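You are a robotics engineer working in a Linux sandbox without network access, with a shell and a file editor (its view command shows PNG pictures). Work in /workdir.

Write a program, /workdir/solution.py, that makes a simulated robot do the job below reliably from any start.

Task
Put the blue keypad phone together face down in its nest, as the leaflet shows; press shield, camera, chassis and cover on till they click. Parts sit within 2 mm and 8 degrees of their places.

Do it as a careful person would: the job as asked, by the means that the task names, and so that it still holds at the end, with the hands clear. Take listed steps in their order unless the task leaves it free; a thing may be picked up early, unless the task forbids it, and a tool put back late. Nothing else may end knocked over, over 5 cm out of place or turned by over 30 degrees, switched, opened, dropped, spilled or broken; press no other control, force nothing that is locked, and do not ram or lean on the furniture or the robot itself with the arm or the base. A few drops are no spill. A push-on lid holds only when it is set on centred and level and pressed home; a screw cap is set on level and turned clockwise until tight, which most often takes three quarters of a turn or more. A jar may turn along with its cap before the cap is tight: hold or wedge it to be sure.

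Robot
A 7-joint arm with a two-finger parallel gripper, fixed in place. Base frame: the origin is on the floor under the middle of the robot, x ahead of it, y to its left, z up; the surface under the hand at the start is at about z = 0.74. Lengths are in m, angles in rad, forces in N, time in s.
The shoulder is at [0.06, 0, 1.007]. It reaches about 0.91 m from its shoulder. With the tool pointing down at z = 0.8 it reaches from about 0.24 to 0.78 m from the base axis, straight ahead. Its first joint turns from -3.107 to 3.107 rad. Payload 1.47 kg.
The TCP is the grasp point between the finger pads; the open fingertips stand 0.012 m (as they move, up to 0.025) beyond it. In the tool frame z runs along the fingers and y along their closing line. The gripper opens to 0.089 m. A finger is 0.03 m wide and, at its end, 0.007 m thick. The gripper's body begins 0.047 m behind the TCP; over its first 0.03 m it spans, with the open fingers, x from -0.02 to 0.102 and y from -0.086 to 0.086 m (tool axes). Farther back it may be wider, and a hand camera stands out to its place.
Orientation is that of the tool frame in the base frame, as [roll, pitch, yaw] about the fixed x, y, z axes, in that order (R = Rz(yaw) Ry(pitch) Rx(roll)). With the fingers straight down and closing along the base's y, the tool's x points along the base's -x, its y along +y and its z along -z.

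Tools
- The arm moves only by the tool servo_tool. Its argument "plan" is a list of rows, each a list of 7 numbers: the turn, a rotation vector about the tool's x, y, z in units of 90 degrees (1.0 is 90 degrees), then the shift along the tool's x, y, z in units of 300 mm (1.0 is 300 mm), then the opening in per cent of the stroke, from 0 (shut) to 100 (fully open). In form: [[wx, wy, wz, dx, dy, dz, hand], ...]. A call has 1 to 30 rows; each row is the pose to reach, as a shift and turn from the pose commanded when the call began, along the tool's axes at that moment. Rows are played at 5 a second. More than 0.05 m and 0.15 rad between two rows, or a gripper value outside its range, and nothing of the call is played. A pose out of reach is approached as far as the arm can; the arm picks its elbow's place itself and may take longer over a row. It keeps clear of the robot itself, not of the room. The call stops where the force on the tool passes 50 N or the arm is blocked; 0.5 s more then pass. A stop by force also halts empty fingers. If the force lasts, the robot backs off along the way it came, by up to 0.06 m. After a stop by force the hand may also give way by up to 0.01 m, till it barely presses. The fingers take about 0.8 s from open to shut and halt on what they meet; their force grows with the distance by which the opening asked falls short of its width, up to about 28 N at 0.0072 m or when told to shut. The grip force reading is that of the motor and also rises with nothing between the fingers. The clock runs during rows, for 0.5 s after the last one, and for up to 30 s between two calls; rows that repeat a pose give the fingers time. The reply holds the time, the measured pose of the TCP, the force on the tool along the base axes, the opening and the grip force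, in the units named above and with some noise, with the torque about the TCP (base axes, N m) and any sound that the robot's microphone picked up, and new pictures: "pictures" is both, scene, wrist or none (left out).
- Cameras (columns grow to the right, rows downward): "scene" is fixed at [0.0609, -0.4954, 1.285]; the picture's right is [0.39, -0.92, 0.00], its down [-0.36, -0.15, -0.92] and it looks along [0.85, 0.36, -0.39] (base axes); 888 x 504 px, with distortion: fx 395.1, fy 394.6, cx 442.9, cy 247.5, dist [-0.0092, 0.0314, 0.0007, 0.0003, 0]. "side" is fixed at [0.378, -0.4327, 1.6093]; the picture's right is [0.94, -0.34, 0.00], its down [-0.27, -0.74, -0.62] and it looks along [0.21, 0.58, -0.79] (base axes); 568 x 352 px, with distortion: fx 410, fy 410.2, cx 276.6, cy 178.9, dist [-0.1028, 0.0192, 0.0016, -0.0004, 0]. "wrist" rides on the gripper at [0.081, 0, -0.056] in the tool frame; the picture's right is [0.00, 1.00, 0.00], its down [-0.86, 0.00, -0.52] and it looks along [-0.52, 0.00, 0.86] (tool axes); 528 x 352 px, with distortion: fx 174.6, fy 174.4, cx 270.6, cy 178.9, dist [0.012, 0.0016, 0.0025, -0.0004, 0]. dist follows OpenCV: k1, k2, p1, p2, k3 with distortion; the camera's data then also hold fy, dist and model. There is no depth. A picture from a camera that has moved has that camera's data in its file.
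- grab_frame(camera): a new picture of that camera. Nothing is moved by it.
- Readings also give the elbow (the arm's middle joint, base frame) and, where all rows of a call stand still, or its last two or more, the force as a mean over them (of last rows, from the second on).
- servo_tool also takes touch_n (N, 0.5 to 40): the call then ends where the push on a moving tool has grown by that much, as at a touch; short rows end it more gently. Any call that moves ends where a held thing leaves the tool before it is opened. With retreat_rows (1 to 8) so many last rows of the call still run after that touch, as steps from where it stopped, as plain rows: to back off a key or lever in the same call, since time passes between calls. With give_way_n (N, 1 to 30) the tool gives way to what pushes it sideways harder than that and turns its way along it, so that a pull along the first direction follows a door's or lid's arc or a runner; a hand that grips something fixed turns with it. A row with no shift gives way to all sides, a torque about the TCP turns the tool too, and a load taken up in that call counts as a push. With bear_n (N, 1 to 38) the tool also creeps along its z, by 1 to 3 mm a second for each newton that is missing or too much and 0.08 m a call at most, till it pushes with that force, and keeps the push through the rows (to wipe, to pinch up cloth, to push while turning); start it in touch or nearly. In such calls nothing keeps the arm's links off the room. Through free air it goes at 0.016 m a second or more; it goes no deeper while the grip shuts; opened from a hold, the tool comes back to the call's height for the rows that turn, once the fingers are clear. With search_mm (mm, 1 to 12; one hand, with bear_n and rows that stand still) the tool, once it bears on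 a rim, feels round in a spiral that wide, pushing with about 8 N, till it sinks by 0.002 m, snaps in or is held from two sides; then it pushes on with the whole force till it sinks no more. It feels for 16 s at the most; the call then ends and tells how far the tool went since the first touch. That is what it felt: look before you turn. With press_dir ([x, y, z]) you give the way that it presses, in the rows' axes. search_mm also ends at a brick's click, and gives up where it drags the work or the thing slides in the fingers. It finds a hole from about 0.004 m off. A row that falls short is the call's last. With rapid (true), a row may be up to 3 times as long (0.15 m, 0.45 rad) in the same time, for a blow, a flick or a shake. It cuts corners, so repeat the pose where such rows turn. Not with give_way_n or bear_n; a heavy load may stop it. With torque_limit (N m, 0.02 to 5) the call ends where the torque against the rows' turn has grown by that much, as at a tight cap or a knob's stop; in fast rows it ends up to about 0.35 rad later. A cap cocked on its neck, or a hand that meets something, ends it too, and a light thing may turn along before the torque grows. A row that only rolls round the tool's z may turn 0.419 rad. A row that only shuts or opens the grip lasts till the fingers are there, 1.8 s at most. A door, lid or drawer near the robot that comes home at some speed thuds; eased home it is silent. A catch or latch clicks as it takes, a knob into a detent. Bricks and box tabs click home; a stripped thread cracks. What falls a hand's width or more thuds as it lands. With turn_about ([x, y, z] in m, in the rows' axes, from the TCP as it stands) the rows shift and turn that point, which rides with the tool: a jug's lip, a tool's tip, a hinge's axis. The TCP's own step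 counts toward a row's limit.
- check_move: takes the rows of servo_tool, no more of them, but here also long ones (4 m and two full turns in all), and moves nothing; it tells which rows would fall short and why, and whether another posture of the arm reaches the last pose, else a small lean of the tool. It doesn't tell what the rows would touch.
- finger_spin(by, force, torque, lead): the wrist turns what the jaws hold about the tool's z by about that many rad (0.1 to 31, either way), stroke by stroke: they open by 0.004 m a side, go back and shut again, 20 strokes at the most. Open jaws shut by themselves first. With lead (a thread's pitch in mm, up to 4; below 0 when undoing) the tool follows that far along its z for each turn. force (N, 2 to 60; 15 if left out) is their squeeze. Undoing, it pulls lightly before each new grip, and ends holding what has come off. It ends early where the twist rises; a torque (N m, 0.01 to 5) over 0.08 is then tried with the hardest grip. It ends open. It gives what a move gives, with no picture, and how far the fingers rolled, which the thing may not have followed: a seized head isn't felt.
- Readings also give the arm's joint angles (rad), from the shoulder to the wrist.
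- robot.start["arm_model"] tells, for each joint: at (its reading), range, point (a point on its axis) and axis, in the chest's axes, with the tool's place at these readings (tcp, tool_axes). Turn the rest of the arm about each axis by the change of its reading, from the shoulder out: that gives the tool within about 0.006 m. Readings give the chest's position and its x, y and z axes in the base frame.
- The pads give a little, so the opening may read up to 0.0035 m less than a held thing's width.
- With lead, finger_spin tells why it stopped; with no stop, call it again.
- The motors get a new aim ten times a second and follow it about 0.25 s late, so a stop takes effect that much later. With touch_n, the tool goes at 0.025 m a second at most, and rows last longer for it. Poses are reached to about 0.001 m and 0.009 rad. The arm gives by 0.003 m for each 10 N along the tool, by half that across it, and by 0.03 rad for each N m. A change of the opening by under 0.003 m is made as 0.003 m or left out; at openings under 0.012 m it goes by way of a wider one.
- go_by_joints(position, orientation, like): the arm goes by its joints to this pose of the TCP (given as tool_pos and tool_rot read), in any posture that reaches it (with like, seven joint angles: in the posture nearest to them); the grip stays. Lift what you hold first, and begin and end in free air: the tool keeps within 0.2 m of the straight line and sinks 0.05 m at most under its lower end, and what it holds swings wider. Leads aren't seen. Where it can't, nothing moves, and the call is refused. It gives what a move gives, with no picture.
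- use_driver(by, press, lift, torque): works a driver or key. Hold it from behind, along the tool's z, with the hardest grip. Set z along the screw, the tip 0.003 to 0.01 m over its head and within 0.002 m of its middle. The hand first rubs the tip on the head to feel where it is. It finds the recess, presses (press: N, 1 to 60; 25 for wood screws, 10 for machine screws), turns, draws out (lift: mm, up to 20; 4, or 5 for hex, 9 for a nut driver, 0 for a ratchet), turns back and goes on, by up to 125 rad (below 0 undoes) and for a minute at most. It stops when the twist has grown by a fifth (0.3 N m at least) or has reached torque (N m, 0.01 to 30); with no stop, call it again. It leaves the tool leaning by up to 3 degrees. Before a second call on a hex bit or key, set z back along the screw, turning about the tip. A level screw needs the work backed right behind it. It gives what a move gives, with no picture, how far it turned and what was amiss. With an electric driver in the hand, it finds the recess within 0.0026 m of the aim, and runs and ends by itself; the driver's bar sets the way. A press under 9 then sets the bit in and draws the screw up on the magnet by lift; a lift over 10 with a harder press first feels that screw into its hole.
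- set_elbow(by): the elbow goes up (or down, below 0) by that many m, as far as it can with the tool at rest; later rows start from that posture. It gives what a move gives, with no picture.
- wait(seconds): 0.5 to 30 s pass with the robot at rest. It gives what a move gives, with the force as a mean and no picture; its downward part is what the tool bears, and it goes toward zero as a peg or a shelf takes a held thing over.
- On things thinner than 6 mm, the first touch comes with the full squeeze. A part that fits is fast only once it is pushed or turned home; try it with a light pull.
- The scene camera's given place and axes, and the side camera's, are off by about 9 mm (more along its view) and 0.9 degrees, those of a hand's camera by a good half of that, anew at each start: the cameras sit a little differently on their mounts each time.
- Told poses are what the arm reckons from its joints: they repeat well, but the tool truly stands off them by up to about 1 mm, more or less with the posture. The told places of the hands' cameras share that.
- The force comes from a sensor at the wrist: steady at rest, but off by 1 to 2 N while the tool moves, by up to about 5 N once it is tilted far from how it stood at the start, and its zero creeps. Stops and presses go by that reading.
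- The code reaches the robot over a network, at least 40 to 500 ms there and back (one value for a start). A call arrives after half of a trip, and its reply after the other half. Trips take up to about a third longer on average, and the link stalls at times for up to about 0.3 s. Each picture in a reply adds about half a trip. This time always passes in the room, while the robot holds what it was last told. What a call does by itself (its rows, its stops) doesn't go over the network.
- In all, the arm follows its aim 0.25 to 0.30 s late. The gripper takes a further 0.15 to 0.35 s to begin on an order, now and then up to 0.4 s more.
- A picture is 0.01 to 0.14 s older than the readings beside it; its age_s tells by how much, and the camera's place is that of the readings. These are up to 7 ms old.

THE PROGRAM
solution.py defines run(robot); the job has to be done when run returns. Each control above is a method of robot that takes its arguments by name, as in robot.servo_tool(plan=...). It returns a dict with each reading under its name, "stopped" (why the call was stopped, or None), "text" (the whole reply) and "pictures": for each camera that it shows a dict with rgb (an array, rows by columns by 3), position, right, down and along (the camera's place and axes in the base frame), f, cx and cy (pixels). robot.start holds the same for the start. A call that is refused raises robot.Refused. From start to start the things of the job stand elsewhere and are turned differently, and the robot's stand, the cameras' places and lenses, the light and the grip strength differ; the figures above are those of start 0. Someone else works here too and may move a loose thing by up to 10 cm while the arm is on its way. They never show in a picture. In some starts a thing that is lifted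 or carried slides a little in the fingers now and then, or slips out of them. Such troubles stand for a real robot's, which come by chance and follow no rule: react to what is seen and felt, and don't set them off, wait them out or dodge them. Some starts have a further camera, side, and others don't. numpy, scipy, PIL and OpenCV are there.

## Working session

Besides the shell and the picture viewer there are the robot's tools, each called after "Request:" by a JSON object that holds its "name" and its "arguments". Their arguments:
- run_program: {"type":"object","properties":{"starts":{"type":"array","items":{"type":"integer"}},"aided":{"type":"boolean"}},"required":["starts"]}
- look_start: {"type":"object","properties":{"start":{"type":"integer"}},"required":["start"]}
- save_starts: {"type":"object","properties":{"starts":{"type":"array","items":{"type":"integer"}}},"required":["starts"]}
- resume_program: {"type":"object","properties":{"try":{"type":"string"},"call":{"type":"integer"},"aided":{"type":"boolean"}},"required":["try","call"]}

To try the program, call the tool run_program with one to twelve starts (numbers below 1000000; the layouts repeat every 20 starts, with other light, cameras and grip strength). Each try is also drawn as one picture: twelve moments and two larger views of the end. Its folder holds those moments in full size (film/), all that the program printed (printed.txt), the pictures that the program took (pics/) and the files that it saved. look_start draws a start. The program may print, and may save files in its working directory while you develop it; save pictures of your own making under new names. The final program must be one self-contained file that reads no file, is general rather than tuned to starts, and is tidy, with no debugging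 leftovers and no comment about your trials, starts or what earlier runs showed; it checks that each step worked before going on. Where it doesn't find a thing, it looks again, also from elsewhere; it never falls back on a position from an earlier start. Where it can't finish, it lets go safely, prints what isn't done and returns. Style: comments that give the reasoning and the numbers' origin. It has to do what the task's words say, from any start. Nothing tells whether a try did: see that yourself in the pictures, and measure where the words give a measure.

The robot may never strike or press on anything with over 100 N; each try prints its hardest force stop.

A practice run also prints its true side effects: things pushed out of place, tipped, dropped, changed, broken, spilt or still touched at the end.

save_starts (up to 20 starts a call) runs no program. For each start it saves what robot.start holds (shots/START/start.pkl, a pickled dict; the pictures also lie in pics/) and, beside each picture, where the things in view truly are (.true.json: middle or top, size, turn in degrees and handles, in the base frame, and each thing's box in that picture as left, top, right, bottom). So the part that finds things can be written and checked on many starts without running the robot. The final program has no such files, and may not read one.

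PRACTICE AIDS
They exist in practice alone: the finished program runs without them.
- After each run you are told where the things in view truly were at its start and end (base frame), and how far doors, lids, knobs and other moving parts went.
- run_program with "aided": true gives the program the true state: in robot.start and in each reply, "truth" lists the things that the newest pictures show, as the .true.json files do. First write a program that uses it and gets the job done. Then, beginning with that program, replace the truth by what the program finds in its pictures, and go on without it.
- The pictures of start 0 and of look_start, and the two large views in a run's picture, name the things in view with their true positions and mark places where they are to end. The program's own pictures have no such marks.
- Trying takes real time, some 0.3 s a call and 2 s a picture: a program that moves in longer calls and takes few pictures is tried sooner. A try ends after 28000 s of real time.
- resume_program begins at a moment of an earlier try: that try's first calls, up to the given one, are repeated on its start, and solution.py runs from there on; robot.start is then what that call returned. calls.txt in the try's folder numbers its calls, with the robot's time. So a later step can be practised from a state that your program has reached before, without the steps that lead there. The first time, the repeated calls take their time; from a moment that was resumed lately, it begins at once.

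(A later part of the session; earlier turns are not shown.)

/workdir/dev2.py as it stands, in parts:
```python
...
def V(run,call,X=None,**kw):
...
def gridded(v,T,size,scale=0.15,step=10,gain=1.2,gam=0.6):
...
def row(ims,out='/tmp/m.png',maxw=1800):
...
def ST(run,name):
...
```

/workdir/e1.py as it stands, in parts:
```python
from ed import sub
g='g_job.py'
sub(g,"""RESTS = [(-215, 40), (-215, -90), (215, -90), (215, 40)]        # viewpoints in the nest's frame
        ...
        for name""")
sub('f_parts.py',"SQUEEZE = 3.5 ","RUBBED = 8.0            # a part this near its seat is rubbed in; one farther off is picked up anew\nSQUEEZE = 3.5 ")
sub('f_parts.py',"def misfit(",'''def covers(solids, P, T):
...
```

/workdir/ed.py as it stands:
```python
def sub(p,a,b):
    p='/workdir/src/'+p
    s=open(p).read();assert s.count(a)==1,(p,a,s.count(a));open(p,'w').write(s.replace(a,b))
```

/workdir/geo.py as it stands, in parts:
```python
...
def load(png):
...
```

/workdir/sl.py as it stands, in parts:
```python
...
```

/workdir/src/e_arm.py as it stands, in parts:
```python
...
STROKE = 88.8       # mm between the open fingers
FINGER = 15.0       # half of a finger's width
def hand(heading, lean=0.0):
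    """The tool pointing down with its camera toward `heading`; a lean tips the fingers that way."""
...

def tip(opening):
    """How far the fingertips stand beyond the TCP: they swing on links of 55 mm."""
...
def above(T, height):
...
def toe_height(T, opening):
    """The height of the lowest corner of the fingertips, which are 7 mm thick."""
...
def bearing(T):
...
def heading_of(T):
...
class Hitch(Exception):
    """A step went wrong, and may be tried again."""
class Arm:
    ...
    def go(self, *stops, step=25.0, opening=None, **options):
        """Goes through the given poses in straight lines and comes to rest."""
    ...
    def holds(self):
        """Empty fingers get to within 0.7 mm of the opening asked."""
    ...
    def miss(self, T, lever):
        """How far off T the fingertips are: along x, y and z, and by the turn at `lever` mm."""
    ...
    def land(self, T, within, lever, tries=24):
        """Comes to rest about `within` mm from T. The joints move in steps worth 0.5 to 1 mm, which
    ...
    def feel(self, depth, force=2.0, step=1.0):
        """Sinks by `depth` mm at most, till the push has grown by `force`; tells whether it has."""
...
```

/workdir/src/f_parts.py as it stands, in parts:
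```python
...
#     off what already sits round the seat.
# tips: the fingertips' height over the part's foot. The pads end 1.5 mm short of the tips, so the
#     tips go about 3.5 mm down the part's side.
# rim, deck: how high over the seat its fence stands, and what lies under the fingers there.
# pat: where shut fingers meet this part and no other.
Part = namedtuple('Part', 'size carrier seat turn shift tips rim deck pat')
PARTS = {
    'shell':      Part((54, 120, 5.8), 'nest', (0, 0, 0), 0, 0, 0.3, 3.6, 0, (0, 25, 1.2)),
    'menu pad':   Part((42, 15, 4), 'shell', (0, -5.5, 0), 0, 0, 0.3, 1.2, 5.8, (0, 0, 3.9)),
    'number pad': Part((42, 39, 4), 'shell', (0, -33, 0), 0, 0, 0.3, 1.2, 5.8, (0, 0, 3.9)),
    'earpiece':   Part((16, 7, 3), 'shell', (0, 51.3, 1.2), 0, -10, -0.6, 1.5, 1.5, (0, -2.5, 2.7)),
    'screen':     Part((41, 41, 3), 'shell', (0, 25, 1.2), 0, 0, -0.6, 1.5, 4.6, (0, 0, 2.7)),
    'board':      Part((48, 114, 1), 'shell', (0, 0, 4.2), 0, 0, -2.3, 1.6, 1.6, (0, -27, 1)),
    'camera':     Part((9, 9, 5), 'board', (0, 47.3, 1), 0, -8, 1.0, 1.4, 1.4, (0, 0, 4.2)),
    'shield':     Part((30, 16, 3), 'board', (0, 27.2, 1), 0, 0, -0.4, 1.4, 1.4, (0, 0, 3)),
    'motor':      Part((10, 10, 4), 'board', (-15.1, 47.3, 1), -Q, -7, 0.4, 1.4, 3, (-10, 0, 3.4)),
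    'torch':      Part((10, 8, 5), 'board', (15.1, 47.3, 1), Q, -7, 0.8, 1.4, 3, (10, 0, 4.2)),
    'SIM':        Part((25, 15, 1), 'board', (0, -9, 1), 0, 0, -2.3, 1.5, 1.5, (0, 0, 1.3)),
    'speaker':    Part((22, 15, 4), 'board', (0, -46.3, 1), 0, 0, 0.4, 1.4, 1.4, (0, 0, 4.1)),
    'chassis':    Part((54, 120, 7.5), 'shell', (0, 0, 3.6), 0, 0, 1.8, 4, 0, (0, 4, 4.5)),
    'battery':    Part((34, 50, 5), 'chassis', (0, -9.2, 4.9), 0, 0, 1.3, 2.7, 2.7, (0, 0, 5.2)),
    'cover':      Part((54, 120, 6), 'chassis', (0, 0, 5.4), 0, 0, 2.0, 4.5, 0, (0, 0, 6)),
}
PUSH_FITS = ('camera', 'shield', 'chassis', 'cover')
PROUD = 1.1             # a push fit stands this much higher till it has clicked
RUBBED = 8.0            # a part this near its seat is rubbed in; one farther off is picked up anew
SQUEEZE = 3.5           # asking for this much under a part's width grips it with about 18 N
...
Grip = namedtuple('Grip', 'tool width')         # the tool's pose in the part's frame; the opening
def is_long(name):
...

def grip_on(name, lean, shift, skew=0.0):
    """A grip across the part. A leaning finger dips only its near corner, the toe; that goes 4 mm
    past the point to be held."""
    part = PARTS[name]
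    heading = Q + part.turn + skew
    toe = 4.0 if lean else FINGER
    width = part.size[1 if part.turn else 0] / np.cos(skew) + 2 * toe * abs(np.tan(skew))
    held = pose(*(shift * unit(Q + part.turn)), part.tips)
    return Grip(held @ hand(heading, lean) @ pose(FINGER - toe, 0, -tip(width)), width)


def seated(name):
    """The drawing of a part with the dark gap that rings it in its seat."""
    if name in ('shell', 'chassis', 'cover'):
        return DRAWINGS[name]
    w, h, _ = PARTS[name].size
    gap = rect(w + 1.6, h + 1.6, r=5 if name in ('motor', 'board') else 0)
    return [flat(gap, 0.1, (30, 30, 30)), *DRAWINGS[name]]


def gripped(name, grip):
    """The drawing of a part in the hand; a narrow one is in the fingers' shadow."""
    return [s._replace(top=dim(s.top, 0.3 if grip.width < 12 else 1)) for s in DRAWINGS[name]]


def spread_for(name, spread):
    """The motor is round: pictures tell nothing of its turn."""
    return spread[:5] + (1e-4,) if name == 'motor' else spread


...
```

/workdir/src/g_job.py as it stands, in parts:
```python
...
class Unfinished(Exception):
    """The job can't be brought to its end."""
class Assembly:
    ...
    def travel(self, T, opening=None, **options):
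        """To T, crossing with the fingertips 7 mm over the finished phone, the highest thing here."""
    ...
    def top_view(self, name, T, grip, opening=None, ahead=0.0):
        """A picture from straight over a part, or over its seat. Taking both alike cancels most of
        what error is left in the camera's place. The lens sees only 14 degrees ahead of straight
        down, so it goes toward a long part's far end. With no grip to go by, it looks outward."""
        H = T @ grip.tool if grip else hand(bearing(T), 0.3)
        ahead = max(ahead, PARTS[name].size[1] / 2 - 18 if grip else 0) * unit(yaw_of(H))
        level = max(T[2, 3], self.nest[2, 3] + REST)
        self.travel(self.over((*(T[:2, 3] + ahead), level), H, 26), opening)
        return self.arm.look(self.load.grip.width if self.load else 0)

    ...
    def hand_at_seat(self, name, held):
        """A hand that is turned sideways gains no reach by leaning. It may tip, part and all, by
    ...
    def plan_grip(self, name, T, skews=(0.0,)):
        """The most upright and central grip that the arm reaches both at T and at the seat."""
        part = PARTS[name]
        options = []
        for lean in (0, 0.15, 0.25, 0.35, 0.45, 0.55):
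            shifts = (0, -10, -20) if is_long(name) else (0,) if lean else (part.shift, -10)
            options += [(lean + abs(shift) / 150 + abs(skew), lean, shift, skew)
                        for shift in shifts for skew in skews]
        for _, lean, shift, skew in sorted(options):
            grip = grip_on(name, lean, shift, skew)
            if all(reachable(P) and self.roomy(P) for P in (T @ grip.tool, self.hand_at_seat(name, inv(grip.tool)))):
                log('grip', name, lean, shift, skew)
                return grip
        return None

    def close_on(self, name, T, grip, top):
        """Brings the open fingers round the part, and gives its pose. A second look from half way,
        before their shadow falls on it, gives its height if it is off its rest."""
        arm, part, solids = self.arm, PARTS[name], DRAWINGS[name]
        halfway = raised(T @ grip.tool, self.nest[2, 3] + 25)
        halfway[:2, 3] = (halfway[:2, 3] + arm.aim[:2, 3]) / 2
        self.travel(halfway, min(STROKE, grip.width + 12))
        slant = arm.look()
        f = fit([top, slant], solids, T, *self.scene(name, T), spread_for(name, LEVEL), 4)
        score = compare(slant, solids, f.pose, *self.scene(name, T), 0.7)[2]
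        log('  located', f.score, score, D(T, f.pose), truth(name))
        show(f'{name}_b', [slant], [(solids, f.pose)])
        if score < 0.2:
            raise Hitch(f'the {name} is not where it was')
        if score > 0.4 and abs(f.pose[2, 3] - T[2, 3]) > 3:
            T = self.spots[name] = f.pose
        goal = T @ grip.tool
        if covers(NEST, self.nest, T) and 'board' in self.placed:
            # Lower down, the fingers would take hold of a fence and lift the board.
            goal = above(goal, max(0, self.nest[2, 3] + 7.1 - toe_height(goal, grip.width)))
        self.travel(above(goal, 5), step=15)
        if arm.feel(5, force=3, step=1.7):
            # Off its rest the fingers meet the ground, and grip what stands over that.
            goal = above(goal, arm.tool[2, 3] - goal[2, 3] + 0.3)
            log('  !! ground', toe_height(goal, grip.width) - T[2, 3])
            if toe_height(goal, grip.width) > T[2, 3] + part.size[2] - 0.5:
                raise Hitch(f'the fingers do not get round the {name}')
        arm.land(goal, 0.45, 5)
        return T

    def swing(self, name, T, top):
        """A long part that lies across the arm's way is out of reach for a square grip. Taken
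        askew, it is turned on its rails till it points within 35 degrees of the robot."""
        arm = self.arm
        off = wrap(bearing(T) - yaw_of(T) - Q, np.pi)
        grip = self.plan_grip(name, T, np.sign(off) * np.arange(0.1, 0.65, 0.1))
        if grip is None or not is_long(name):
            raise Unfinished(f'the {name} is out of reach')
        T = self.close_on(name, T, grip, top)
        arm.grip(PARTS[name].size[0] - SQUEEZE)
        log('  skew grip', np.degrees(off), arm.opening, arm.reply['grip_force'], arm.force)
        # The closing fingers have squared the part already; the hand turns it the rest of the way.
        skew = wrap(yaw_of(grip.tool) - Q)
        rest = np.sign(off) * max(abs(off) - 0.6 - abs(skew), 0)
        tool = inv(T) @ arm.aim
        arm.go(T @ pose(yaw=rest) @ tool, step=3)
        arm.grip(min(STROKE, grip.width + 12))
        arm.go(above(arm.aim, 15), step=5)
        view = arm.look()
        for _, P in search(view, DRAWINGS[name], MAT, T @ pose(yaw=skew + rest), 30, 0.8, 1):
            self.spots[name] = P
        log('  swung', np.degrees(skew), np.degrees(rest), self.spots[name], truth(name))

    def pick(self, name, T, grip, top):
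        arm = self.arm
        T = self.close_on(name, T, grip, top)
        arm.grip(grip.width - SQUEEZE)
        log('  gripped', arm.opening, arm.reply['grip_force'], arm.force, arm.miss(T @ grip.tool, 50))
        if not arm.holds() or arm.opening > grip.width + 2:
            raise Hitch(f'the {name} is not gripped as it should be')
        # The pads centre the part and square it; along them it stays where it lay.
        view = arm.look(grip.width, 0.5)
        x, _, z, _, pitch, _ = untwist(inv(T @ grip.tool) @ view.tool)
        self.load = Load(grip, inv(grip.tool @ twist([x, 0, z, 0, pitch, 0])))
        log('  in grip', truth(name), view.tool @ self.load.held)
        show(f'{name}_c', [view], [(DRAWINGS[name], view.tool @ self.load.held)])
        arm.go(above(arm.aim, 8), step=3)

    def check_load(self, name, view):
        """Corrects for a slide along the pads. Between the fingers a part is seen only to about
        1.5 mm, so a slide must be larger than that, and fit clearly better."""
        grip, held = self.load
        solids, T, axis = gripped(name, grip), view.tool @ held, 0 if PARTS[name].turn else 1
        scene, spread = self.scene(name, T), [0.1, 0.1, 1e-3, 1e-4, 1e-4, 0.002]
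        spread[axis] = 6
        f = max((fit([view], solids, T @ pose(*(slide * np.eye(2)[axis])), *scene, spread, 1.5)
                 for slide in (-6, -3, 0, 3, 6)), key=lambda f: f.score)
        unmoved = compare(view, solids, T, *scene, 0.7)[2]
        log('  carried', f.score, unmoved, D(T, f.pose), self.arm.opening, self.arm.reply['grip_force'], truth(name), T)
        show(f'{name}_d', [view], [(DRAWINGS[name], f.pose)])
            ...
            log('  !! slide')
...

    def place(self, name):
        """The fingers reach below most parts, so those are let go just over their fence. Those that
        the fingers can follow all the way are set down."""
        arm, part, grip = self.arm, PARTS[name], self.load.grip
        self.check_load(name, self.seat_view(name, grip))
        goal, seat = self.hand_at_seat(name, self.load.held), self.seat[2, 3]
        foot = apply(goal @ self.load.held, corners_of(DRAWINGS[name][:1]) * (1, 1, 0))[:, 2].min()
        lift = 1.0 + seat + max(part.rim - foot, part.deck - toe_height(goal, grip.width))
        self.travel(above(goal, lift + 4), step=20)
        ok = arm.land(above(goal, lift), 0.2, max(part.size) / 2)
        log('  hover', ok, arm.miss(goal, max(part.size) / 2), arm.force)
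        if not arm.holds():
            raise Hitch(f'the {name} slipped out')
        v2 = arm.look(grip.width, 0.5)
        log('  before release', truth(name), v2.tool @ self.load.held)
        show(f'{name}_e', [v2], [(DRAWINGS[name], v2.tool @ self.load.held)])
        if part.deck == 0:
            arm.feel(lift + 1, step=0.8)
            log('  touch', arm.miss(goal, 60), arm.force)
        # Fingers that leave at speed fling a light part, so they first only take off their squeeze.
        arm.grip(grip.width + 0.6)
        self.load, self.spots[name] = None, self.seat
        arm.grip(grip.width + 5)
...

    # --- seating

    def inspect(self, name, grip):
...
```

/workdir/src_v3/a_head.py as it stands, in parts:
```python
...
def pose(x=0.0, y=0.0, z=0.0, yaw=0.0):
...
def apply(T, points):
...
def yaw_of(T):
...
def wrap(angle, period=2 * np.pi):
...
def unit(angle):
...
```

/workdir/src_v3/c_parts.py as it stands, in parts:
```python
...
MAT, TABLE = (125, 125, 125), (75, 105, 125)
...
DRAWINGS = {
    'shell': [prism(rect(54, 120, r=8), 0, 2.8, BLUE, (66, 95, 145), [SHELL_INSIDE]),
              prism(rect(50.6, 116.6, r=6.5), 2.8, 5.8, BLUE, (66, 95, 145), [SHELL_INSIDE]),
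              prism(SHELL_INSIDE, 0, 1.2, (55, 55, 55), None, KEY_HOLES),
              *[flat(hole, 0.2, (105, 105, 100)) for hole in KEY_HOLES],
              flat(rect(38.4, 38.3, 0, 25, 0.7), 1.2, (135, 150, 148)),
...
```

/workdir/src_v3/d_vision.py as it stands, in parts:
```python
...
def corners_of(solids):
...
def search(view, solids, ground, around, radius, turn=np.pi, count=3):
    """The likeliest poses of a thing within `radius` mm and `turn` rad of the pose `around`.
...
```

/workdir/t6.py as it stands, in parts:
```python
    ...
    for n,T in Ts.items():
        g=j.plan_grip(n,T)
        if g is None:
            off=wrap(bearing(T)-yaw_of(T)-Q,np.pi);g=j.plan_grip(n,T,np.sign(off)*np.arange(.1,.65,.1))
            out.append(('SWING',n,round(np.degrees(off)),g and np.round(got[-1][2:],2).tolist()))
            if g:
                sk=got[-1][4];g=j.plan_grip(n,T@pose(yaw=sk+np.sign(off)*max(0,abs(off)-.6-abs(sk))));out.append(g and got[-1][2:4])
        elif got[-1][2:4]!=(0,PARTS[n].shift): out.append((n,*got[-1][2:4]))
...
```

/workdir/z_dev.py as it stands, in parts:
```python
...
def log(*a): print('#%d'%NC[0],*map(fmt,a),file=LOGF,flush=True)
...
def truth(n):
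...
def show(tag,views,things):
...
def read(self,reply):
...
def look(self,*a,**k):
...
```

Request:
{"name": "run_program", "arguments": {"starts": [39,36], "aided": true}}

```text
start 39: the program ran to its end; ended at 1075 s after 558 calls; force stops 0; side effects: none; picture: runs/019_start39/film.png
truly, at the start (base frame, m): blue front shell middle [0.265, 0.547, 0.756], turned -61.0 degrees; white number pad middle [0.621, 0.41, 0.755], turned -45.0 degrees; green menu pad middle [0.466, 0.353, 0.755], turned -45.0 degrees; long green board middle [0.179, 0.7, 0.754], turned -61.0 degrees; small screen module middle [0.568, 0.463, 0.754], turned -45.0 degrees; black earpiece middle [0.515, 0.407, 0.754], turned -45.0 degrees; white torch module middle [0.59, 0.332, 0.755], turned -45.0 degrees; coin motor middle [0.627, 0.296, 0.755], turned -45.0 degrees; ringer speaker middle [0.519, 0.3, 0.755], turned -45.0 degrees; yellow sim card middle [0.57, 0.25, 0.753], turned -45.0 degrees; small grey battery middle [0.377, 0.619, 0.756], turned -61.0 degrees; steel board shield middle [0.676, 0.356, 0.755], turned -45.0 degrees; square camera middle [0.552, 0.37, 0.755], turned -45.0 degrees; rear chassis middle [0.222, 0.623, 0.757], turned -61.0 degrees; blue battery cover middle [0.313, 0.732, 0.756], turned 29.0 degrees; housing rest middle [0.27, 0.65, 0.746], turned -61.0 degrees
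truly, at the end (base frame, m): blue front shell middle [0.489, 0.555, 0.757], turned -45.0 degrees; white number pad middle [0.465, 0.531, 0.756], turned -45.0 degrees; green menu pad middle [0.485, 0.552, 0.756], turned -45.0 degrees; long green board middle [0.489, 0.555, 0.76], turned -45.0 degrees; small screen module middle [0.507, 0.573, 0.757], turned -45.0 degrees; black earpiece middle [0.525, 0.592, 0.757], turned -45.0 degrees; white torch module middle [0.532, 0.578, 0.762], turned -45.0 degrees; coin motor middle [0.512, 0.599, 0.761], turned -44.0 degrees; ringer speaker middle [0.456, 0.523, 0.762], turned -45.0 degrees; yellow sim card middle [0.482, 0.549, 0.76], turned -45.0 degrees; small grey battery middle [0.483, 0.549, 0.765], turned -45.0 degrees; steel board shield middle [0.508, 0.574, 0.761], turned -45.0 degrees; square camera middle [0.522, 0.589, 0.762], turned -44.0 degrees; rear chassis middle [0.489, 0.555, 0.761], turned -45.0 degrees; blue battery cover middle [0.489, 0.555, 0.766], turned -45.0 degrees; module rest middle [0.574, 0.356, 0.746], turned -45.0 degrees

start 36: the program ran to its end; ended at 1148 s after 562 calls; force stops 0; side effects: none; picture: runs/019_start36/film.png
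truly, at the start (base frame, m): blue front shell middle [0.307, 0.593, 0.756], turned -40.0 degrees; white number pad middle [0.597, 0.351, 0.755], turned -59.0 degrees; green menu pad middle [0.433, 0.334, 0.755], turned -59.0 degrees; long green board middle [0.173, 0.707, 0.754], turned -40.0 degrees; small screen module middle [0.559, 0.415, 0.754], turned -59.0 degrees; black earpiece middle [0.494, 0.374, 0.754], turned -59.0 degrees; white torch module middle [0.549, 0.283, 0.755], turned -59.0 degrees; coin motor middle [0.575, 0.238, 0.755], turned -59.0 degrees; ringer speaker middle [0.472, 0.269, 0.755], turned -59.0 degrees; yellow sim card middle [0.509, 0.208, 0.753], turned -59.0 degrees; small grey battery middle [0.387, 0.7, 0.756], turned -40.0 degrees; steel board shield middle [0.637, 0.285, 0.755], turned -59.0 degrees; square camera middle [0.521, 0.328, 0.755], turned -59.0 degrees; rear chassis middle [0.24, 0.65, 0.757], turned -40.0 degrees; blue battery cover middle [0.288, 0.784, 0.756], turned 50.0 degrees; housing rest middle [0.275, 0.692, 0.746], turned -40.0 degrees
truly, at the end (base frame, m): blue front shell middle [0.453, 0.52, 0.757], turned -45.0 degrees; white number pad middle [0.43, 0.497, 0.756], turned -45.0 degrees; green menu pad middle [0.45, 0.517, 0.756], turned -45.0 degrees; long green board middle [0.454, 0.52, 0.76], turned -45.0 degrees; small screen module middle [0.471, 0.538, 0.757], turned -45.0 degrees; ringer speaker middle [0.421, 0.487, 0.762], turned -45.0 degrees; yellow sim card middle [0.447, 0.514, 0.76], turned -45.0 degrees; small grey battery middle [0.447, 0.514, 0.765], turned -45.0 degrees; steel board shield middle [0.473, 0.539, 0.761], turned -45.0 degrees; rear chassis middle [0.453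, 0.52, 0.761], turned -45.0 degrees; blue battery cover middle [0.453, 0.52, 0.766], turned -45.0 degrees; module rest middle [0.538, 0.31, 0.746], turned -59.0 degrees; housing rest middle [0.275, 0.69, 0.746], turned -41.0 degrees; leaflet middle [0.709, 0.63, 0.873], turned -49.0 degrees
```

```bash
cd /workdir && python sl.py 019_start39 019_start36 | cut -c1-210; for r in 019_start39 019_start36; do grep -E 'RESULT|!!|STOP' runs/$r/log.txt | cut -c1-120; done
```

```text
019_start39
  shell      F18.60 i(-1,-1,-0 t0) c(0,-0,-0 t0) F18.10 b(0,-1,-0 t0)
  menu pad   F7.60 i(-1,-0,-0 t0) c(-1,-0,-0 t0) F7.80 b(-1,-0,-0 t0)
  number pad F8.10 i(-1,-0,-0 t0) c(-1,-1,-1 t0) F7.70 b(-1,-1,0 t0)
  earpiece   F17.50 i(-1,-1,-0 t0) c(-1,0,-1 t0) F18.20 b(-0,-1,-1 t1)
  screen     F18.70 i(-1,0,-0 t0) c(-1,-1,-0 t0) F18.10 b(-1,-0,-1 t0)
  board      F18.30 i(-0,-0,-0 t0) c(-1,-0,-0 t0) F18.10 b(-0,-1,-1 t0)
  camera     F19.60 i(-2,0,-0 t0) c(-1,-0,-0 t0) F20.20 b(-0,-1,-0 t0)
  shield     F18.20 i(-1,-0,-0 t0) c(-1,-0,-1 t0) F18.10 b(-1,-1,-1 t0)
  motor      F20.10 i(-1,0,-0 t0) c(-0,-1,-1 t11) F20.20 b(-1,-0,-1 t8)
  torch      F22.10 i(-1,1,-0 t0) c(-1,-0,-1 t7) F21.90 b(-0,0,-1 t7)
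  SIM        F18.00 i(-1,-0,-0 t0) c(-1,-0,-0 t0) F18.40 b(-1,-1,-0 t0)
  speaker    F18.00 i(-1,-0,-0 t0) c(-1,-0,-0 t0) F18.30 b(-1,-1,-0 t0)
  chassis    F18.40 i(-0,-1,-0 t0) c(-1,-0,-0 t0) F18.30 b(-1,-0,-0 t0)
  battery    F18.20 i(-1,-1,-0 t0) c(-1,-0,0 t0) F17.90 b(-0,-1,-0 t0)
  cover      F18.00 i(-0,-0,-0 t0) c(-1,-0,-0 t0) F18.00 b(-1,-0,-0 t0)
019_start36
  shell      F18.10 i(1,-1,-0 t0) c(0,-1,-1 t0) F17.60 b(1,-0,-1 t0)
  menu pad   F10.70 i(0,-1,-0 t0) c(0,-1,0 t0) F10.60 b(0,-0,-1 t0)
  number pad F10.80 i(-0,-1,-0 t0) c(-0,-1,-0 t0) F10.40 b(1,-1,-1 t1)
  earpiece   F18.20 i(0,-1,-0 t0) c(-0,-1,-1 t0) F17.80 b(0,-1,-0 t0)
  screen     F18.70 i(0,-1,-0 t0) c(1,-1,-1 t0) F18.30 b(0,-1,-1 t0)
  board      F17.80 i(1,-0,-0 t0) c(1,-1,-1 t0) F17.60 b(1,-1,-1 t0)
  camera     F19.20 i(-0,-1,-0 t0) c(1,-1,-0 t0) F19.20 b(0,-0,-0 t0)
  shield     F17.60 i(-0,-1,-0 t0) c(1,-1,-1 t0) F18.20 b(1,-1,-0 t0)
  motor      F19.90 i(-1,-1,-0 t0) c(-0,-1,-1 t2) F20.20 b(0,-0,-0 t0)
  torch      F21.60 i(-0,-0,-0 t1) c(0,-1,-0 t1) F22.10 b(1,-0,-0 t1)
  SIM        F17.90 i(0,-1,-0 t0) c(0,-0,-1 t0) F17.80 b(-0,-1,-1 t0)
  speaker    F18.00 i(0,-1,-0 t0) c(1,-1,-0 t0) F18.30 b(0,-1,-1 t1)
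  chassis    F17.70 i(0,-0,-0 t0) c(1,-1,-0 t0) F18.30 b(0,-1,-0 t0)
  battery    F18.60 i(1,-1,-0 t0) c(-0,-1,0 t0) F17.90 b(-0,-1,0 t0)
  cover      F18.00 i(1,-0,-0 t0) c(-0,-1,-1 t0) F18.70 b(-0,-1,-0 t0)
#67   RESULT 0.63 [ 0.05  0.04 -0.24] 0.30 TRUE [489, 556] yaw -45.0 tilt 0 z [754, 760]
#99   RESULT 0.93 [ 0.18 -0.08 -0.11] 0.19 TRUE [485, 552] yaw -45.0 tilt 0 z [754, 758]
#136   RESULT 0.96 [-0.04 -0.32  0.74] 0.59 TRUE [465, 532] yaw -44.0 tilt 0 z [754, 758]
#168   RESULT 0.86 [-0.48  0.99  0.06] 1.00 TRUE [526, 593] yaw -45.0 tilt 0 z [755, 758]
#199   RESULT 0.96 [ 0.01  0.58 -0.52] 0.77 TRUE [507, 574] yaw -46.0 tilt 0 z [755, 758]
#234   RESULT 0.64 [-0.67  0.77  0.75] 1.42 TRUE [489, 556] yaw -45.0 tilt 0 z [758, 761]
#239   !! rub [-0.14 -2.02  0.  ] -0.75
#243   RESULT 0.65 [-0.6   0.4   0.58] 1.18 TRUE [489, 556] yaw -45.0 tilt 0 z [758, 761]
#271   RESULT 0.60 [ 0.38 -0.08  3.58] 0.67 TRUE [522, 590] yaw -43.0 tilt 0 z [761, 765]
#309   RESULT 0.86 [ 0.29  0.14 -1.27] 0.48 TRUE [507, 575] yaw -45.0 tilt 0 z [761, 764]
#344   RESULT 0.88 [0.64 0.46 0.06] 0.64 TRUE [511, 600] yaw -44.0 tilt 0 z [759, 763]
#384   RESULT 0.96 [-0.25 -0.25 -0.52] 0.29 TRUE [532, 579] yaw -45.0 tilt 0 z [759, 764]
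#413   RESULT 0.80 [-0.4   0.06  0.13] 0.41 TRUE [482, 550] yaw -45.0 tilt 0 z [759, 760]
#446   RESULT 0.89 [-0.08  0.39  0.09] 0.41 TRUE [456, 523] yaw -45.0 tilt 0 z [759, 764]
#480   RESULT 0.58 [0.33 0.48 0.14] 0.55 TRUE [489, 556] yaw -45.0 tilt 0 z [758, 767]
#514   RESULT 0.85 [ 0.31 -0.13 -0.08] 0.34 TRUE [483, 549] yaw -45.0 tilt 0 z [762, 768]
#547   RESULT 0.58 [-0.44  0.07 -0.11] 0.56 TRUE [489, 556] yaw -45.0 tilt 0 z [765, 770]
#60   RESULT 0.67 [-0.1   0.34 -0.5 ] 0.62 TRUE [454, 521] yaw -45.0 tilt 0 z [754, 760]
#89   RESULT 0.94 [ 0.    0.46 -0.1 ] 0.50 TRUE [450, 517] yaw -45.0 tilt 0 z [754, 758]
#119   RESULT 0.97 [ 0.03 -0.44 -0.2 ] 0.52 TRUE [430, 497] yaw -45.0 tilt 0 z [754, 758]
#141   !! slide
#153   RESULT 0.93 [-0.44  0.87 -0.21] 0.90 TRUE [490, 558] yaw -45.0 tilt 0 z [755, 758]
#187   RESULT 0.95 [ 0.01 -0.17  0.26] 0.27 TRUE [471, 538] yaw -45.0 tilt 0 z [755, 758]
#221   RESULT 0.78 [-0.15  0.01  0.11] 0.26 TRUE [453, 520] yaw -45.0 tilt 0 z [758, 761]
#255   RESULT 0.73 [-0.16 -0.66  0.33] 0.68 TRUE [486, 553] yaw -45.0 tilt 0 z [761, 765]
#288   RESULT 0.84 [ 0.04  0.13 -0.63] 0.30 TRUE [473, 539] yaw -45.0 tilt 0 z [761, 764]
#323   RESULT 0.92 [ 0.18 -0.24 -0.02] 0.24 TRUE [476, 564] yaw -44.0 tilt 0 z [759, 763]
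#357   RESULT 0.98 [-0.39 -0.17  0.17] 0.40 TRUE [497, 543] yaw -45.0 tilt 0 z [759, 764]
#391   RESULT 0.84 [ 0.47  0.01 -0.18] 0.49 TRUE [447, 513] yaw -45.0 tilt 0 z [759, 760]
#420   RESULT 0.91 [0.28 0.47 0.1 ] 0.49 TRUE [421, 487] yaw -45.0 tilt 0 z [759, 764]
#460   RESULT 0.60 [-0.01 -0.02 -0.09] 0.11 TRUE [454, 521] yaw -45.0 tilt 0 z [758, 767]
#481   !! ground -7.72
#495   RESULT 0.87 [-0.24 -0.41 -0.13] 0.45 TRUE [447, 514] yaw -45.0 tilt 2 z [762, 770]
#548   RESULT 0.55 [-0.38  0.32 -0.44] 0.84 TRUE [454, 521] yaw -45.0 tilt 0 z [765, 770]
```

```bash
cd /workdir && sed -n '/INSTALL battery/,$p' runs/019_start36/log.txt | cut -c1-170; grep -E 'PAT' runs/019_start36/log.txt | cut -c1-30 | tr '\n' ' '; echo;  grep -E 'touch|hover' runs/019_start39/log.txt | cut -c1-70
```

```text
#473 #### INSTALL battery t=963 cpu=80 ['joint angles: [0.96, 0.834, -0.049, 1.342, 0.044, 0.963, 1.689]'] [-0.  0.  0.  0.  0. -0.]
#473 grip battery 0.35 0 0.00
#475   whole 0.71 1.00 [-0.06  0.32  0.23] in nest [ 0.04 -0.14 -0.18]
#475   carrier 0.69 1.00 [ 0.    0.02 -0.01]
#475 grip battery 0.35 0 0.00
#477 == battery 0.77 [386.18 700.77 753.30 -40.49°] TRUE [387, 700] yaw -40.0 tilt 0 z [753, 758]
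#477 grip battery 0.35 0 0.00
#479   located 0.77 0.77 [ 0.13 -0.09  0.11  0.    0.    0.12] TRUE [387, 700] yaw -40.0 tilt 0 z [753, 758]
#481   !! ground -7.72
#483   gripped 34.10 18.60 [-0.5  1.3  3.1] [ 0.19  0.19 -0.71  0.17]
#484   in grip TRUE [387, 700] yaw -41.0 tilt 0 z [753, 758] [386.09 700.85 753.30 -40.32°]
#487   carried 0.75 0.66 [ 0.11 -0.63  0.   -0.   -0.   -0.07] 34.10 17.90 TRUE [412, 471] yaw -45.0 tilt 0 z [795, 801] [412.08 471.55 794.96 -45.16°]
#489   hover True [ 0.1  -0.05  9.89  0.02] [-0.8  1.   0.6]
#490   before release TRUE [447, 514] yaw -45.0 tilt 0 z [773, 778] [447.19 514.83 772.57 -45.14°]
#495   whole 0.76 1.00 [ 0.1  -0.06  0.32] in nest [ 0.13 -0.2   0.13]
#495   carrier 0.76 1.00 [ 0.01  0.   -0.02]
#495   RESULT 0.87 [-0.24 -0.41 -0.13] 0.45 TRUE [447, 514] yaw -45.0 tilt 2 z [762, 770]
#500   PAT 0.39 0.16 [-0.6  1.3  2.2]
#501 #### INSTALL cover t=1023 cpu=86 ['joint angles: [0.969, 0.773, -0.058, 1.405, 0.049, 0.963, 1.688]'] [-0.  0.  0.  0.  0.  0.]
#503   whole 0.64 1.00 [-0.01 -0.18  0.07] in nest [ 0.13 -0.38  0.21]
#503   carrier 0.63 1.00 [-0.02 -0.03 -0.03]
#505 == cover 0.73 [286.96 784.37 753.29 49.56°] TRUE [288, 784] yaw 50.0 tilt 0 z [753, 759]
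#505 grip cover 0.55 -10 -0.50
#507   located 0.62 0.64 [ 0.17 -0.05 -0.33  0.   -0.    0.09] TRUE [288, 784] yaw 50.0 tilt 0 z [753, 759]
#511   skew grip -65.70 55.60 16.80 [0.6 1.5 4.5]
#515   swung -28.65 -2.68 [292.41 786.16 753.29 18.24°] TRUE [293, 786] yaw 22.0 tilt 0 z [753, 759]
#515 grip cover 0.55 0 0.00
#517   whole 0.74 1.00 [-0.26 -0.27 -0.03] in nest [-0.13 -0.65  0.18]
#517   carrier 0.74 1.00 [ 0.02  0.02 -0.03]
#517 grip cover 0.55 0 0.00
#519 == cover 0.68 [292.59 785.43 753.29 21.96°] TRUE [293, 786] yaw 22.0 tilt 0 z [753, 759]
#519 grip cover 0.55 -10 0.00
#521   located 0.67 0.67 [ 0.13  0.07 -0.52 -0.    0.   -0.01] TRUE [293, 786] yaw 22.0 tilt 0 z [753, 759]
#525   gripped 54.10 18.00 [0.5 1.3 3.6] [ 0.14 -0.74 -0.3   0.16]
#526   in grip TRUE [293, 785] yaw 22.0 tilt 0 z [753, 759] [292.29 785.31 753.29 22.18°]
#529   carried 0.77 0.60 [ 0.17 -0.88 -0.    0.    0.   -0.28] 54.10 18.70 TRUE [467, 525] yaw -45.0 tilt 0 z [797, 804] [467.01 526.29 798.18 -44.97°]
#541   hover True [0.11 0.09 7.88 0.05] [-0.8  0.9  1. ]
#542   before release TRUE [453, 520] yaw -45.0 tilt 0 z [771, 777] [453.01 520.93 771.43 -44.75°]
#543   touch [0.01 0.29 6.08 0.05] [-0.7  1.1  1.4]
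#548   RESULT 0.55 [-0.38  0.32 -0.44] 0.84 TRUE [454, 521] yaw -45.0 tilt 0 z [765, 770]
#554   PAT 1.15 0.16 [-0.4  0.7  2.3]
#555   press 8 -0.20 [-1.5 -0.5  7.5]
#556   press 13 -0.40 [-2.5 -1.5 12.7]
#557   press 18 -0.30 [-3.1 -3.2 17.7]
#558   press 23 -0.50 [-3.9 -4.2 23. ]
#559    TEXT ['heard: snap']
#559   press 28 -1.80 [-4.4 -4.4 26.8]
#559   CLICK True
#562 END menupad*[1,-5,2,0]numberpad*[0,-34,2,0]earpiece*[1,52,3,0]screen*[0,25,3,0]board*[0,0,6,0]camera*[1,47,8,0]shield*[0,27,7,0]motor*[-15,46,7,0]torch*[15,46,8,0]SI
#65   PAT 0.15 0.00 [0.1 0.7 1 #94   PAT 0.11 0.08 [-0.2  0.3 #125   PAT 0.28 0.11 [-0.7 -0. #158   PAT -0.00 0.13 [-0.3  0 #192   PAT 0.16 0.11 [-0.1  0. #226   PAT -0.06 0.13 [-0.3  0 #260   PAT 1.46 0.11 [0.  0.6  #295   PAT 1.46 0.13 [-0.3  0. #330   PAT 0.05 0.15 [-0.1  1. #363   PAT 0.01 0.13 [0.1 1.1  #397   PAT 0.17 0.11 [-0.6  0. #425   PAT 0.24 0.13 [-0.5  1. #467   PAT 1.34 0.15 [-0.5  0. #500   PAT 0.39 0.16 [-0.6  1. #554   PAT 1.15 0.16 [-0.4  0. 
#60   hover True [ 0.13  0.21  5.82 -0.14] [-0.2 -0.3  0. ]
#62   touch [ 0.31  0.03  4.82 -0.14] [-0.6 -0.3  0.7]
#93   hover True [-0.18  0.15 10.75 -0.06] [-0.2 -0.5  0.4]
#130   hover True [-0.1  -0.19 11.75  0.07] [-0.4  0.1  0.7]
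#162   hover True [ 0.05 -0.11  7.91 -0.01] [-0.2  0.8  1.6]
#193   hover True [-0.2  -0.13 10.2   0.05] [-0.5  0.3  0.2]
#228   hover True [-0.17  0.    7.05 -0.04] [-0.2 -0.2 -0.2]
#265   hover True [-0.15 -0.04  8.23 -0.  ] [-0.8  0.6 -0.1]
#303   hover True [ 0.11 -0.03  7.36 -0.06] [-0.5  0.2 -0.3]
#338   hover True [-0.02  0.04  9.97  0.01] [-0.6  0.   0.1]
#378   hover True [-0.25  0.22 11.1   0.  ] [-0.7 -0.2  0.2]
#407   hover True [-0.14 -0.01  6.82  0.04] [-0.1 -0.4 -0.2]
#440   hover True [-0.01 -0.09  7.04  0.07] [-0.4 -0.9  0. ]
#473   hover True [ 0.03 -0.11  5.04 -0.29] [-0.5 -0.4  0. ]
#475   touch [ 0.23  0.29  3.04 -0.29] [-0.2  0.2  0.5]
#508   hover True [-0.05  0.14  9.26 -0.01] [-0.6 -0.6  0.4]
#540   hover True [0.24 0.12 6.07 0.03] [-0.7  0.2  0.8]
#542   touch [0.34 0.32 4.97 0.03] [-0.7  0.6  1.2]
```

```bash
cd /workdir && cat > e2.py <<'E'
from ed import sub
f='f_parts.py';g='g_job.py'
s=open('src/'+f).read()
a=s.index("# tips: the fingertips'");b=s.index("PUSH_FITS =")
s=s[:a]+'''# rim, deck: how high over the seat its fence stands, and what lies under the fingers there.
# pat: where shut fingers meet this part and no other.
Part = namedtuple('Part', 'size carrier seat turn shift rim deck pat')
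PARTS = {
    'shell':      Part((54, 120, 5.8), 'nest', (0, 0, 0), 0, 0, 3.6, 0, (0, 25, 1.2)),
    'menu pad':   Part((42, 15, 4), 'shell', (0, -5.5, 0), 0, 0, 1.2, 5.8, (0, 0, 3.9)),
    'number pad': Part((42, 39, 4), 'shell', (0, -33, 0), 0, 0, 1.2, 5.8, (0, 0, 3.9)),
    'earpiece':   Part((16, 7, 3), 'shell', (0, 51.3, 1.2), 0, -10, 1.5, 1.5, (0, -2.5, 2.7)),
    'screen':     Part((41, 41, 3), 'shell', (0, 25, 1.2), 0, 0, 1.5, 4.6, (0, 0, 2.7)),
    'board':      Part((48, 114, 1), 'shell', (0, 0, 4.2), 0, 0, 1.6, 1.6, (0, -27, 1)),
    'camera':     Part((9, 9, 5), 'board', (0, 47.3, 1), 0, -8, 1.4, 1.4, (0, 0, 4.2)),
    'shield':     Part((30, 16, 3), 'board', (0, 27.2, 1), 0, 0, 1.4, 1.4, (0, 0, 3)),
    'motor':      Part((10, 10, 4), 'board', (-15.1, 47.3, 1), -Q, -7, 1.4, 3, (-10, 0, 3.4)),
    'torch':      Part((10, 8, 5), 'board', (15.1, 47.3, 1), Q, -7, 1.4, 3, (10, 0, 4.2)),
    'SIM':        Part((25, 15, 1), 'board', (0, -9, 1), 0, 0, 1.5, 1.5, (0, 0, 1.3)),
    'speaker':    Part((22, 15, 4), 'board', (0, -46.3, 1), 0, 0, 1.4, 1.4, (0, 0, 4.1)),
    'chassis':    Part((54, 120, 7.5), 'shell', (0, 0, 3.6), 0, 0, 2.2, -0.8, (0, 4, 4.5)),
    'battery':    Part((34, 50, 5), 'chassis', (0, -9.2, 4.9), 0, 0, 2.7, 2.7, (0, 0, 5.2)),
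    'cover':      Part((54, 120, 6), 'chassis', (0, 0, 5.4), 0, 0, 2.1, 0.5, (0, 0, 6)),
}
'''+s[b:]
a=s.index("def grip_on(");b=s.index("def seated(")
s=s[:a]+'''def grip_on(name, lean, shift, skew=0.0):
    """A grip across the part. A leaning finger dips only its near corner, the toe; that goes 7 mm
    past the point to be held."""
    part = PARTS[name]
    toe, across = 7.0 if lean else FINGER, part.size[1 if part.turn else 0]
    held = pose(*(shift * unit(Q + part.turn)), toe * np.sin(lean) - DEPTH)
    return Grip(held @ hand(Q + part.turn + skew, lean) @ pose(FINGER - toe, 0, -tip(across)),
                across / np.cos(skew) + 2 * toe * abs(np.tan(skew)))


'''+s[b:]
a=s.index("def gripped(");b=s.index("def spread_for(")
s=s[:a]+s[b:]
open('src/'+f,'w').write(s)
sub(f,"RUBBED = 8.0 ","""DEPTH = 4.0             # the fingertips reach this far under a part, as its pedestal is 7 mm tall; a
                        # shallow grip would let it out at the least slide
RUBBED = 8.0 """)
s=open('src/'+g).read()
a=s.index("    def swing(");b=s.index("    def pick(")
s=s[:a]+'''    def swing(self, name, T, top):
        """A long part that lies across the arm's way is out of reach for a square grip. Fingers that
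        close on it askew turn it on its rails till it is square to them, and so within reach."""
        arm = self.arm
        off = wrap(bearing(T) - yaw_of(T) - Q, np.pi)
        grip = self.plan_grip(name, T, np.sign(off) * np.arange(0.3, 0.65, 0.1))
        if grip is None or not is_long(name):
            raise Unfinished(f'the {name} is out of reach')
        T = self.close_on(name, T, grip, top)
        arm.grip(PARTS[name].size[0] - SQUEEZE)
        log('  skew grip', np.degrees(off), arm.opening, arm.reply['grip_force'], arm.force)
        arm.grip(min(STROKE, grip.width + 12))
        arm.go(above(arm.aim, 20), step=5)
        turned = T @ pose(yaw=wrap(heading_of(grip.tool) - Q))
        for _, P in search(arm.look(), DRAWINGS[name], MAT, turned, 30, 0.6, 1):
            self.spots[name] = P
        log('  swung', turned, self.spots[name], truth(name))

'''+s[b:]
a=s.index("    def check_load(");b=s.index("    # --- seating")
s=s[:a]+'''    def place(self, name):
        """The fingers reach below the part, so it is let go with their tips 1 mm over the phone, and
        slides down between them."""
        arm, part, (grip, held) = self.arm, PARTS[name], self.load
        goal, seat = self.hand_at_seat(name, held), self.seat[2, 3]
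        foot = apply(goal @ held, corners_of(DRAWINGS[name][:1]) * (1, 1, 0))[:, 2].min()
        hover = above(goal, 1.0 + seat + max(part.rim - foot, part.deck - toe_height(goal, grip.width)))
        self.travel(above(hover, 4), step=20)
        ok = arm.land(hover, 0.2, max(part.size) / 2)
        log('  hover', ok, arm.miss(goal, max(part.size) / 2), arm.force)
        if not arm.holds():
            raise Hitch(f'the {name} slipped out')
        v2 = arm.look(grip.width, 0.5)
        log('  before release', truth(name), v2.tool @ held, arm.reply['grip_force'])
        show(f'{name}_e', [v2], [(DRAWINGS[name], v2.tool @ held)])
        # Fingers that leave at speed fling a light part, so they first only take off their squeeze.
        arm.grip(grip.width + 0.6)
        self.load, self.spots[name] = None, self.seat
        arm.grip(grip.width + 5)
        arm.go(above(arm.aim, 8), step=3)

'''+s[b:]
open('src/'+g,'w').write(s)
sub(g,"""        self.travel(above(goal, 5), step=15)
        if arm.feel(5, force=3, step=1.7):""","""        self.travel(above(goal, 9), step=15)
        if arm.feel(9, force=3, step=2.3):""")
sub(g,"return self.arm.look(self.load.grip.width if self.load else 0)","return self.arm.look()")
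sub(g,"""        arm.go(above(arm.aim, 8), step=3)

    def place""","""        arm.go(above(arm.aim, 10), step=3)

    def place""")
E
python e2.py && python build.py z_dev.py && sed -i 's/np.arange(.1,.65,.1)/np.arange(.3,.65,.1)/; s/g=j.plan_grip(n,T@pose(yaw=sk+np.sign(off)\*max(0,abs(off)-.6-abs(sk))))/g=j.plan_grip(n,T@pose(yaw=sk*.9))/; s/        g=j.plan_grip(n,T)/        j.seat=j.nest@pose(*PARTS[n].seat[:2],5);g=j.plan_grip(n,T)/' t6.py && python t6.py | cut -c1-330
```

```text
built ['/workdir/src/a_head.py', '/workdir/src/b_shapes.py', '/workdir/src/c_parts.py', '/workdir/src/d_vision.py', '/workdir/src/e_arm.py', '/workdir/src/f_parts.py', '/workdir/src/g_job.py', '/workdir/z_dev.py']
0 164 600 [(battery, 0, -10), (cover, 0.55, -20)]
1 162 650 [(number pad, 0.25, 0), (screen, 0.25, 0), (shield, 0.25, 0), (battery, 0.15, 0), (SWING, cover, -59, [0.45, 0.0, -0.3]), (0.45, 0)]
2 125 618 [(shield, 0, -10)]
3 151 597 [(number pad, 0, -10), (shield, 0.25, 0), (cover, 0.25, -10)]
4 125 676 [(earpiece, 0.15, 0), (shield, 0.15, 0), (battery, 0.15, 0), (SWING, cover, -64, [0.35, -10.0, -0.3]), (0.35, -10)]
5 188 577 [(number pad, 0, -10), (screen, 0, -10), (shield, 0, -10), (cover, 0, -20)]
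6 143 647 [(board, 0.15, 0), (shield, 0.15, 0), (cover, 0.45, 0)]
7 196 642 [(number pad, 0.25, 0), (screen, 0.15, 0), (shield, 0.25, 0), (battery, 0.35, 0), (SWING, cover, -76, [0.55, 0.0, -0.6]), (0.55, -10)]
8 125 576 []
9 125 593 [(shield, 0.25, 0)]
10 125 576 []
11 125 593 []
12 125 668 [(battery, 0.15, 0), (SWING, cover, -63, [0.45, 0.0, -0.4]), (0.45, -10)]
13 165 589 [(cover, 0.15, -10)]
14 125 574 [(number pad, 0, -10), (shield, 0.25, 0)]
15 196 634 [(number pad, 0, -10), (shield, 0.25, 0), (battery, 0.35, 0), (SWING, cover, -72, [0.55, -10.0, -0.5]), (0.55, -10)]
16 161 643 [(board, 0, -10), (battery, 0.25, 0), (SWING, cover, -66, [0.55, 0.0, -0.5]), (0.55, -10)]
17 125 640 [(number pad, 0.15, 0), (shield, 0.25, 0), (cover, 0.25, -20)]
18 154 581 [(cover, 0, -20)]
19 125 708 [(screen, 0.15, 0), (earpiece, 0.25, 0), (camera, 0.25, 0), (shield, 0.15, 0), (cover, 0.35, -10)]
```

```bash
cd /workdir && python - <<'E'
from ed import sub
sub('f_parts.py','''that goes 7 mm
    past the point to be held."""''','''that goes 5 mm
    short of the point to be held."""''')
sub('f_parts.py',"toe, across = 7.0 if","toe, across = 5.0 if")
sub('g_job.py',"for lean in (0, 0.15, 0.25, 0.35, 0.45, 0.55):","for lean in (0, 0.15, 0.25, 0.35, 0.45, 0.55, 0.65, 0.75):")
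E
python build.py z_dev.py >/dev/null && python t6.py | grep -o '(SWING.*' ; cat > t19.py <<'E'
from dev2 import *
j=ST('018_start39','chassis');v=V('018_start39',566)
j2=ST('018_start39','shell')
T=j2.spots['chassis']
a=gridded(v,T@pose(30,40,0),(260,260),0.33,10,1.0,1.0)
j3=ST('018_start36','camera');v=V('018_start36',244)
b=gridded(v,j3.spots['camera'],(200,200),0.25,10,1.3,0.8)
row([a,b])
E
python t19.py
```

```text
(SWING, cover, -76, [0.65, 0.0, -0.5]), (0.65, -10)]
(SWING, cover, -63, [0.55, 0.0, -0.3]), (0.55, 0)]
(SWING, cover, -72, [0.55, -10.0, -0.5]), (0.65, 0)]
(SWING, cover, -66, [0.55, 0.0, -0.5]), (0.55, -10)]
```

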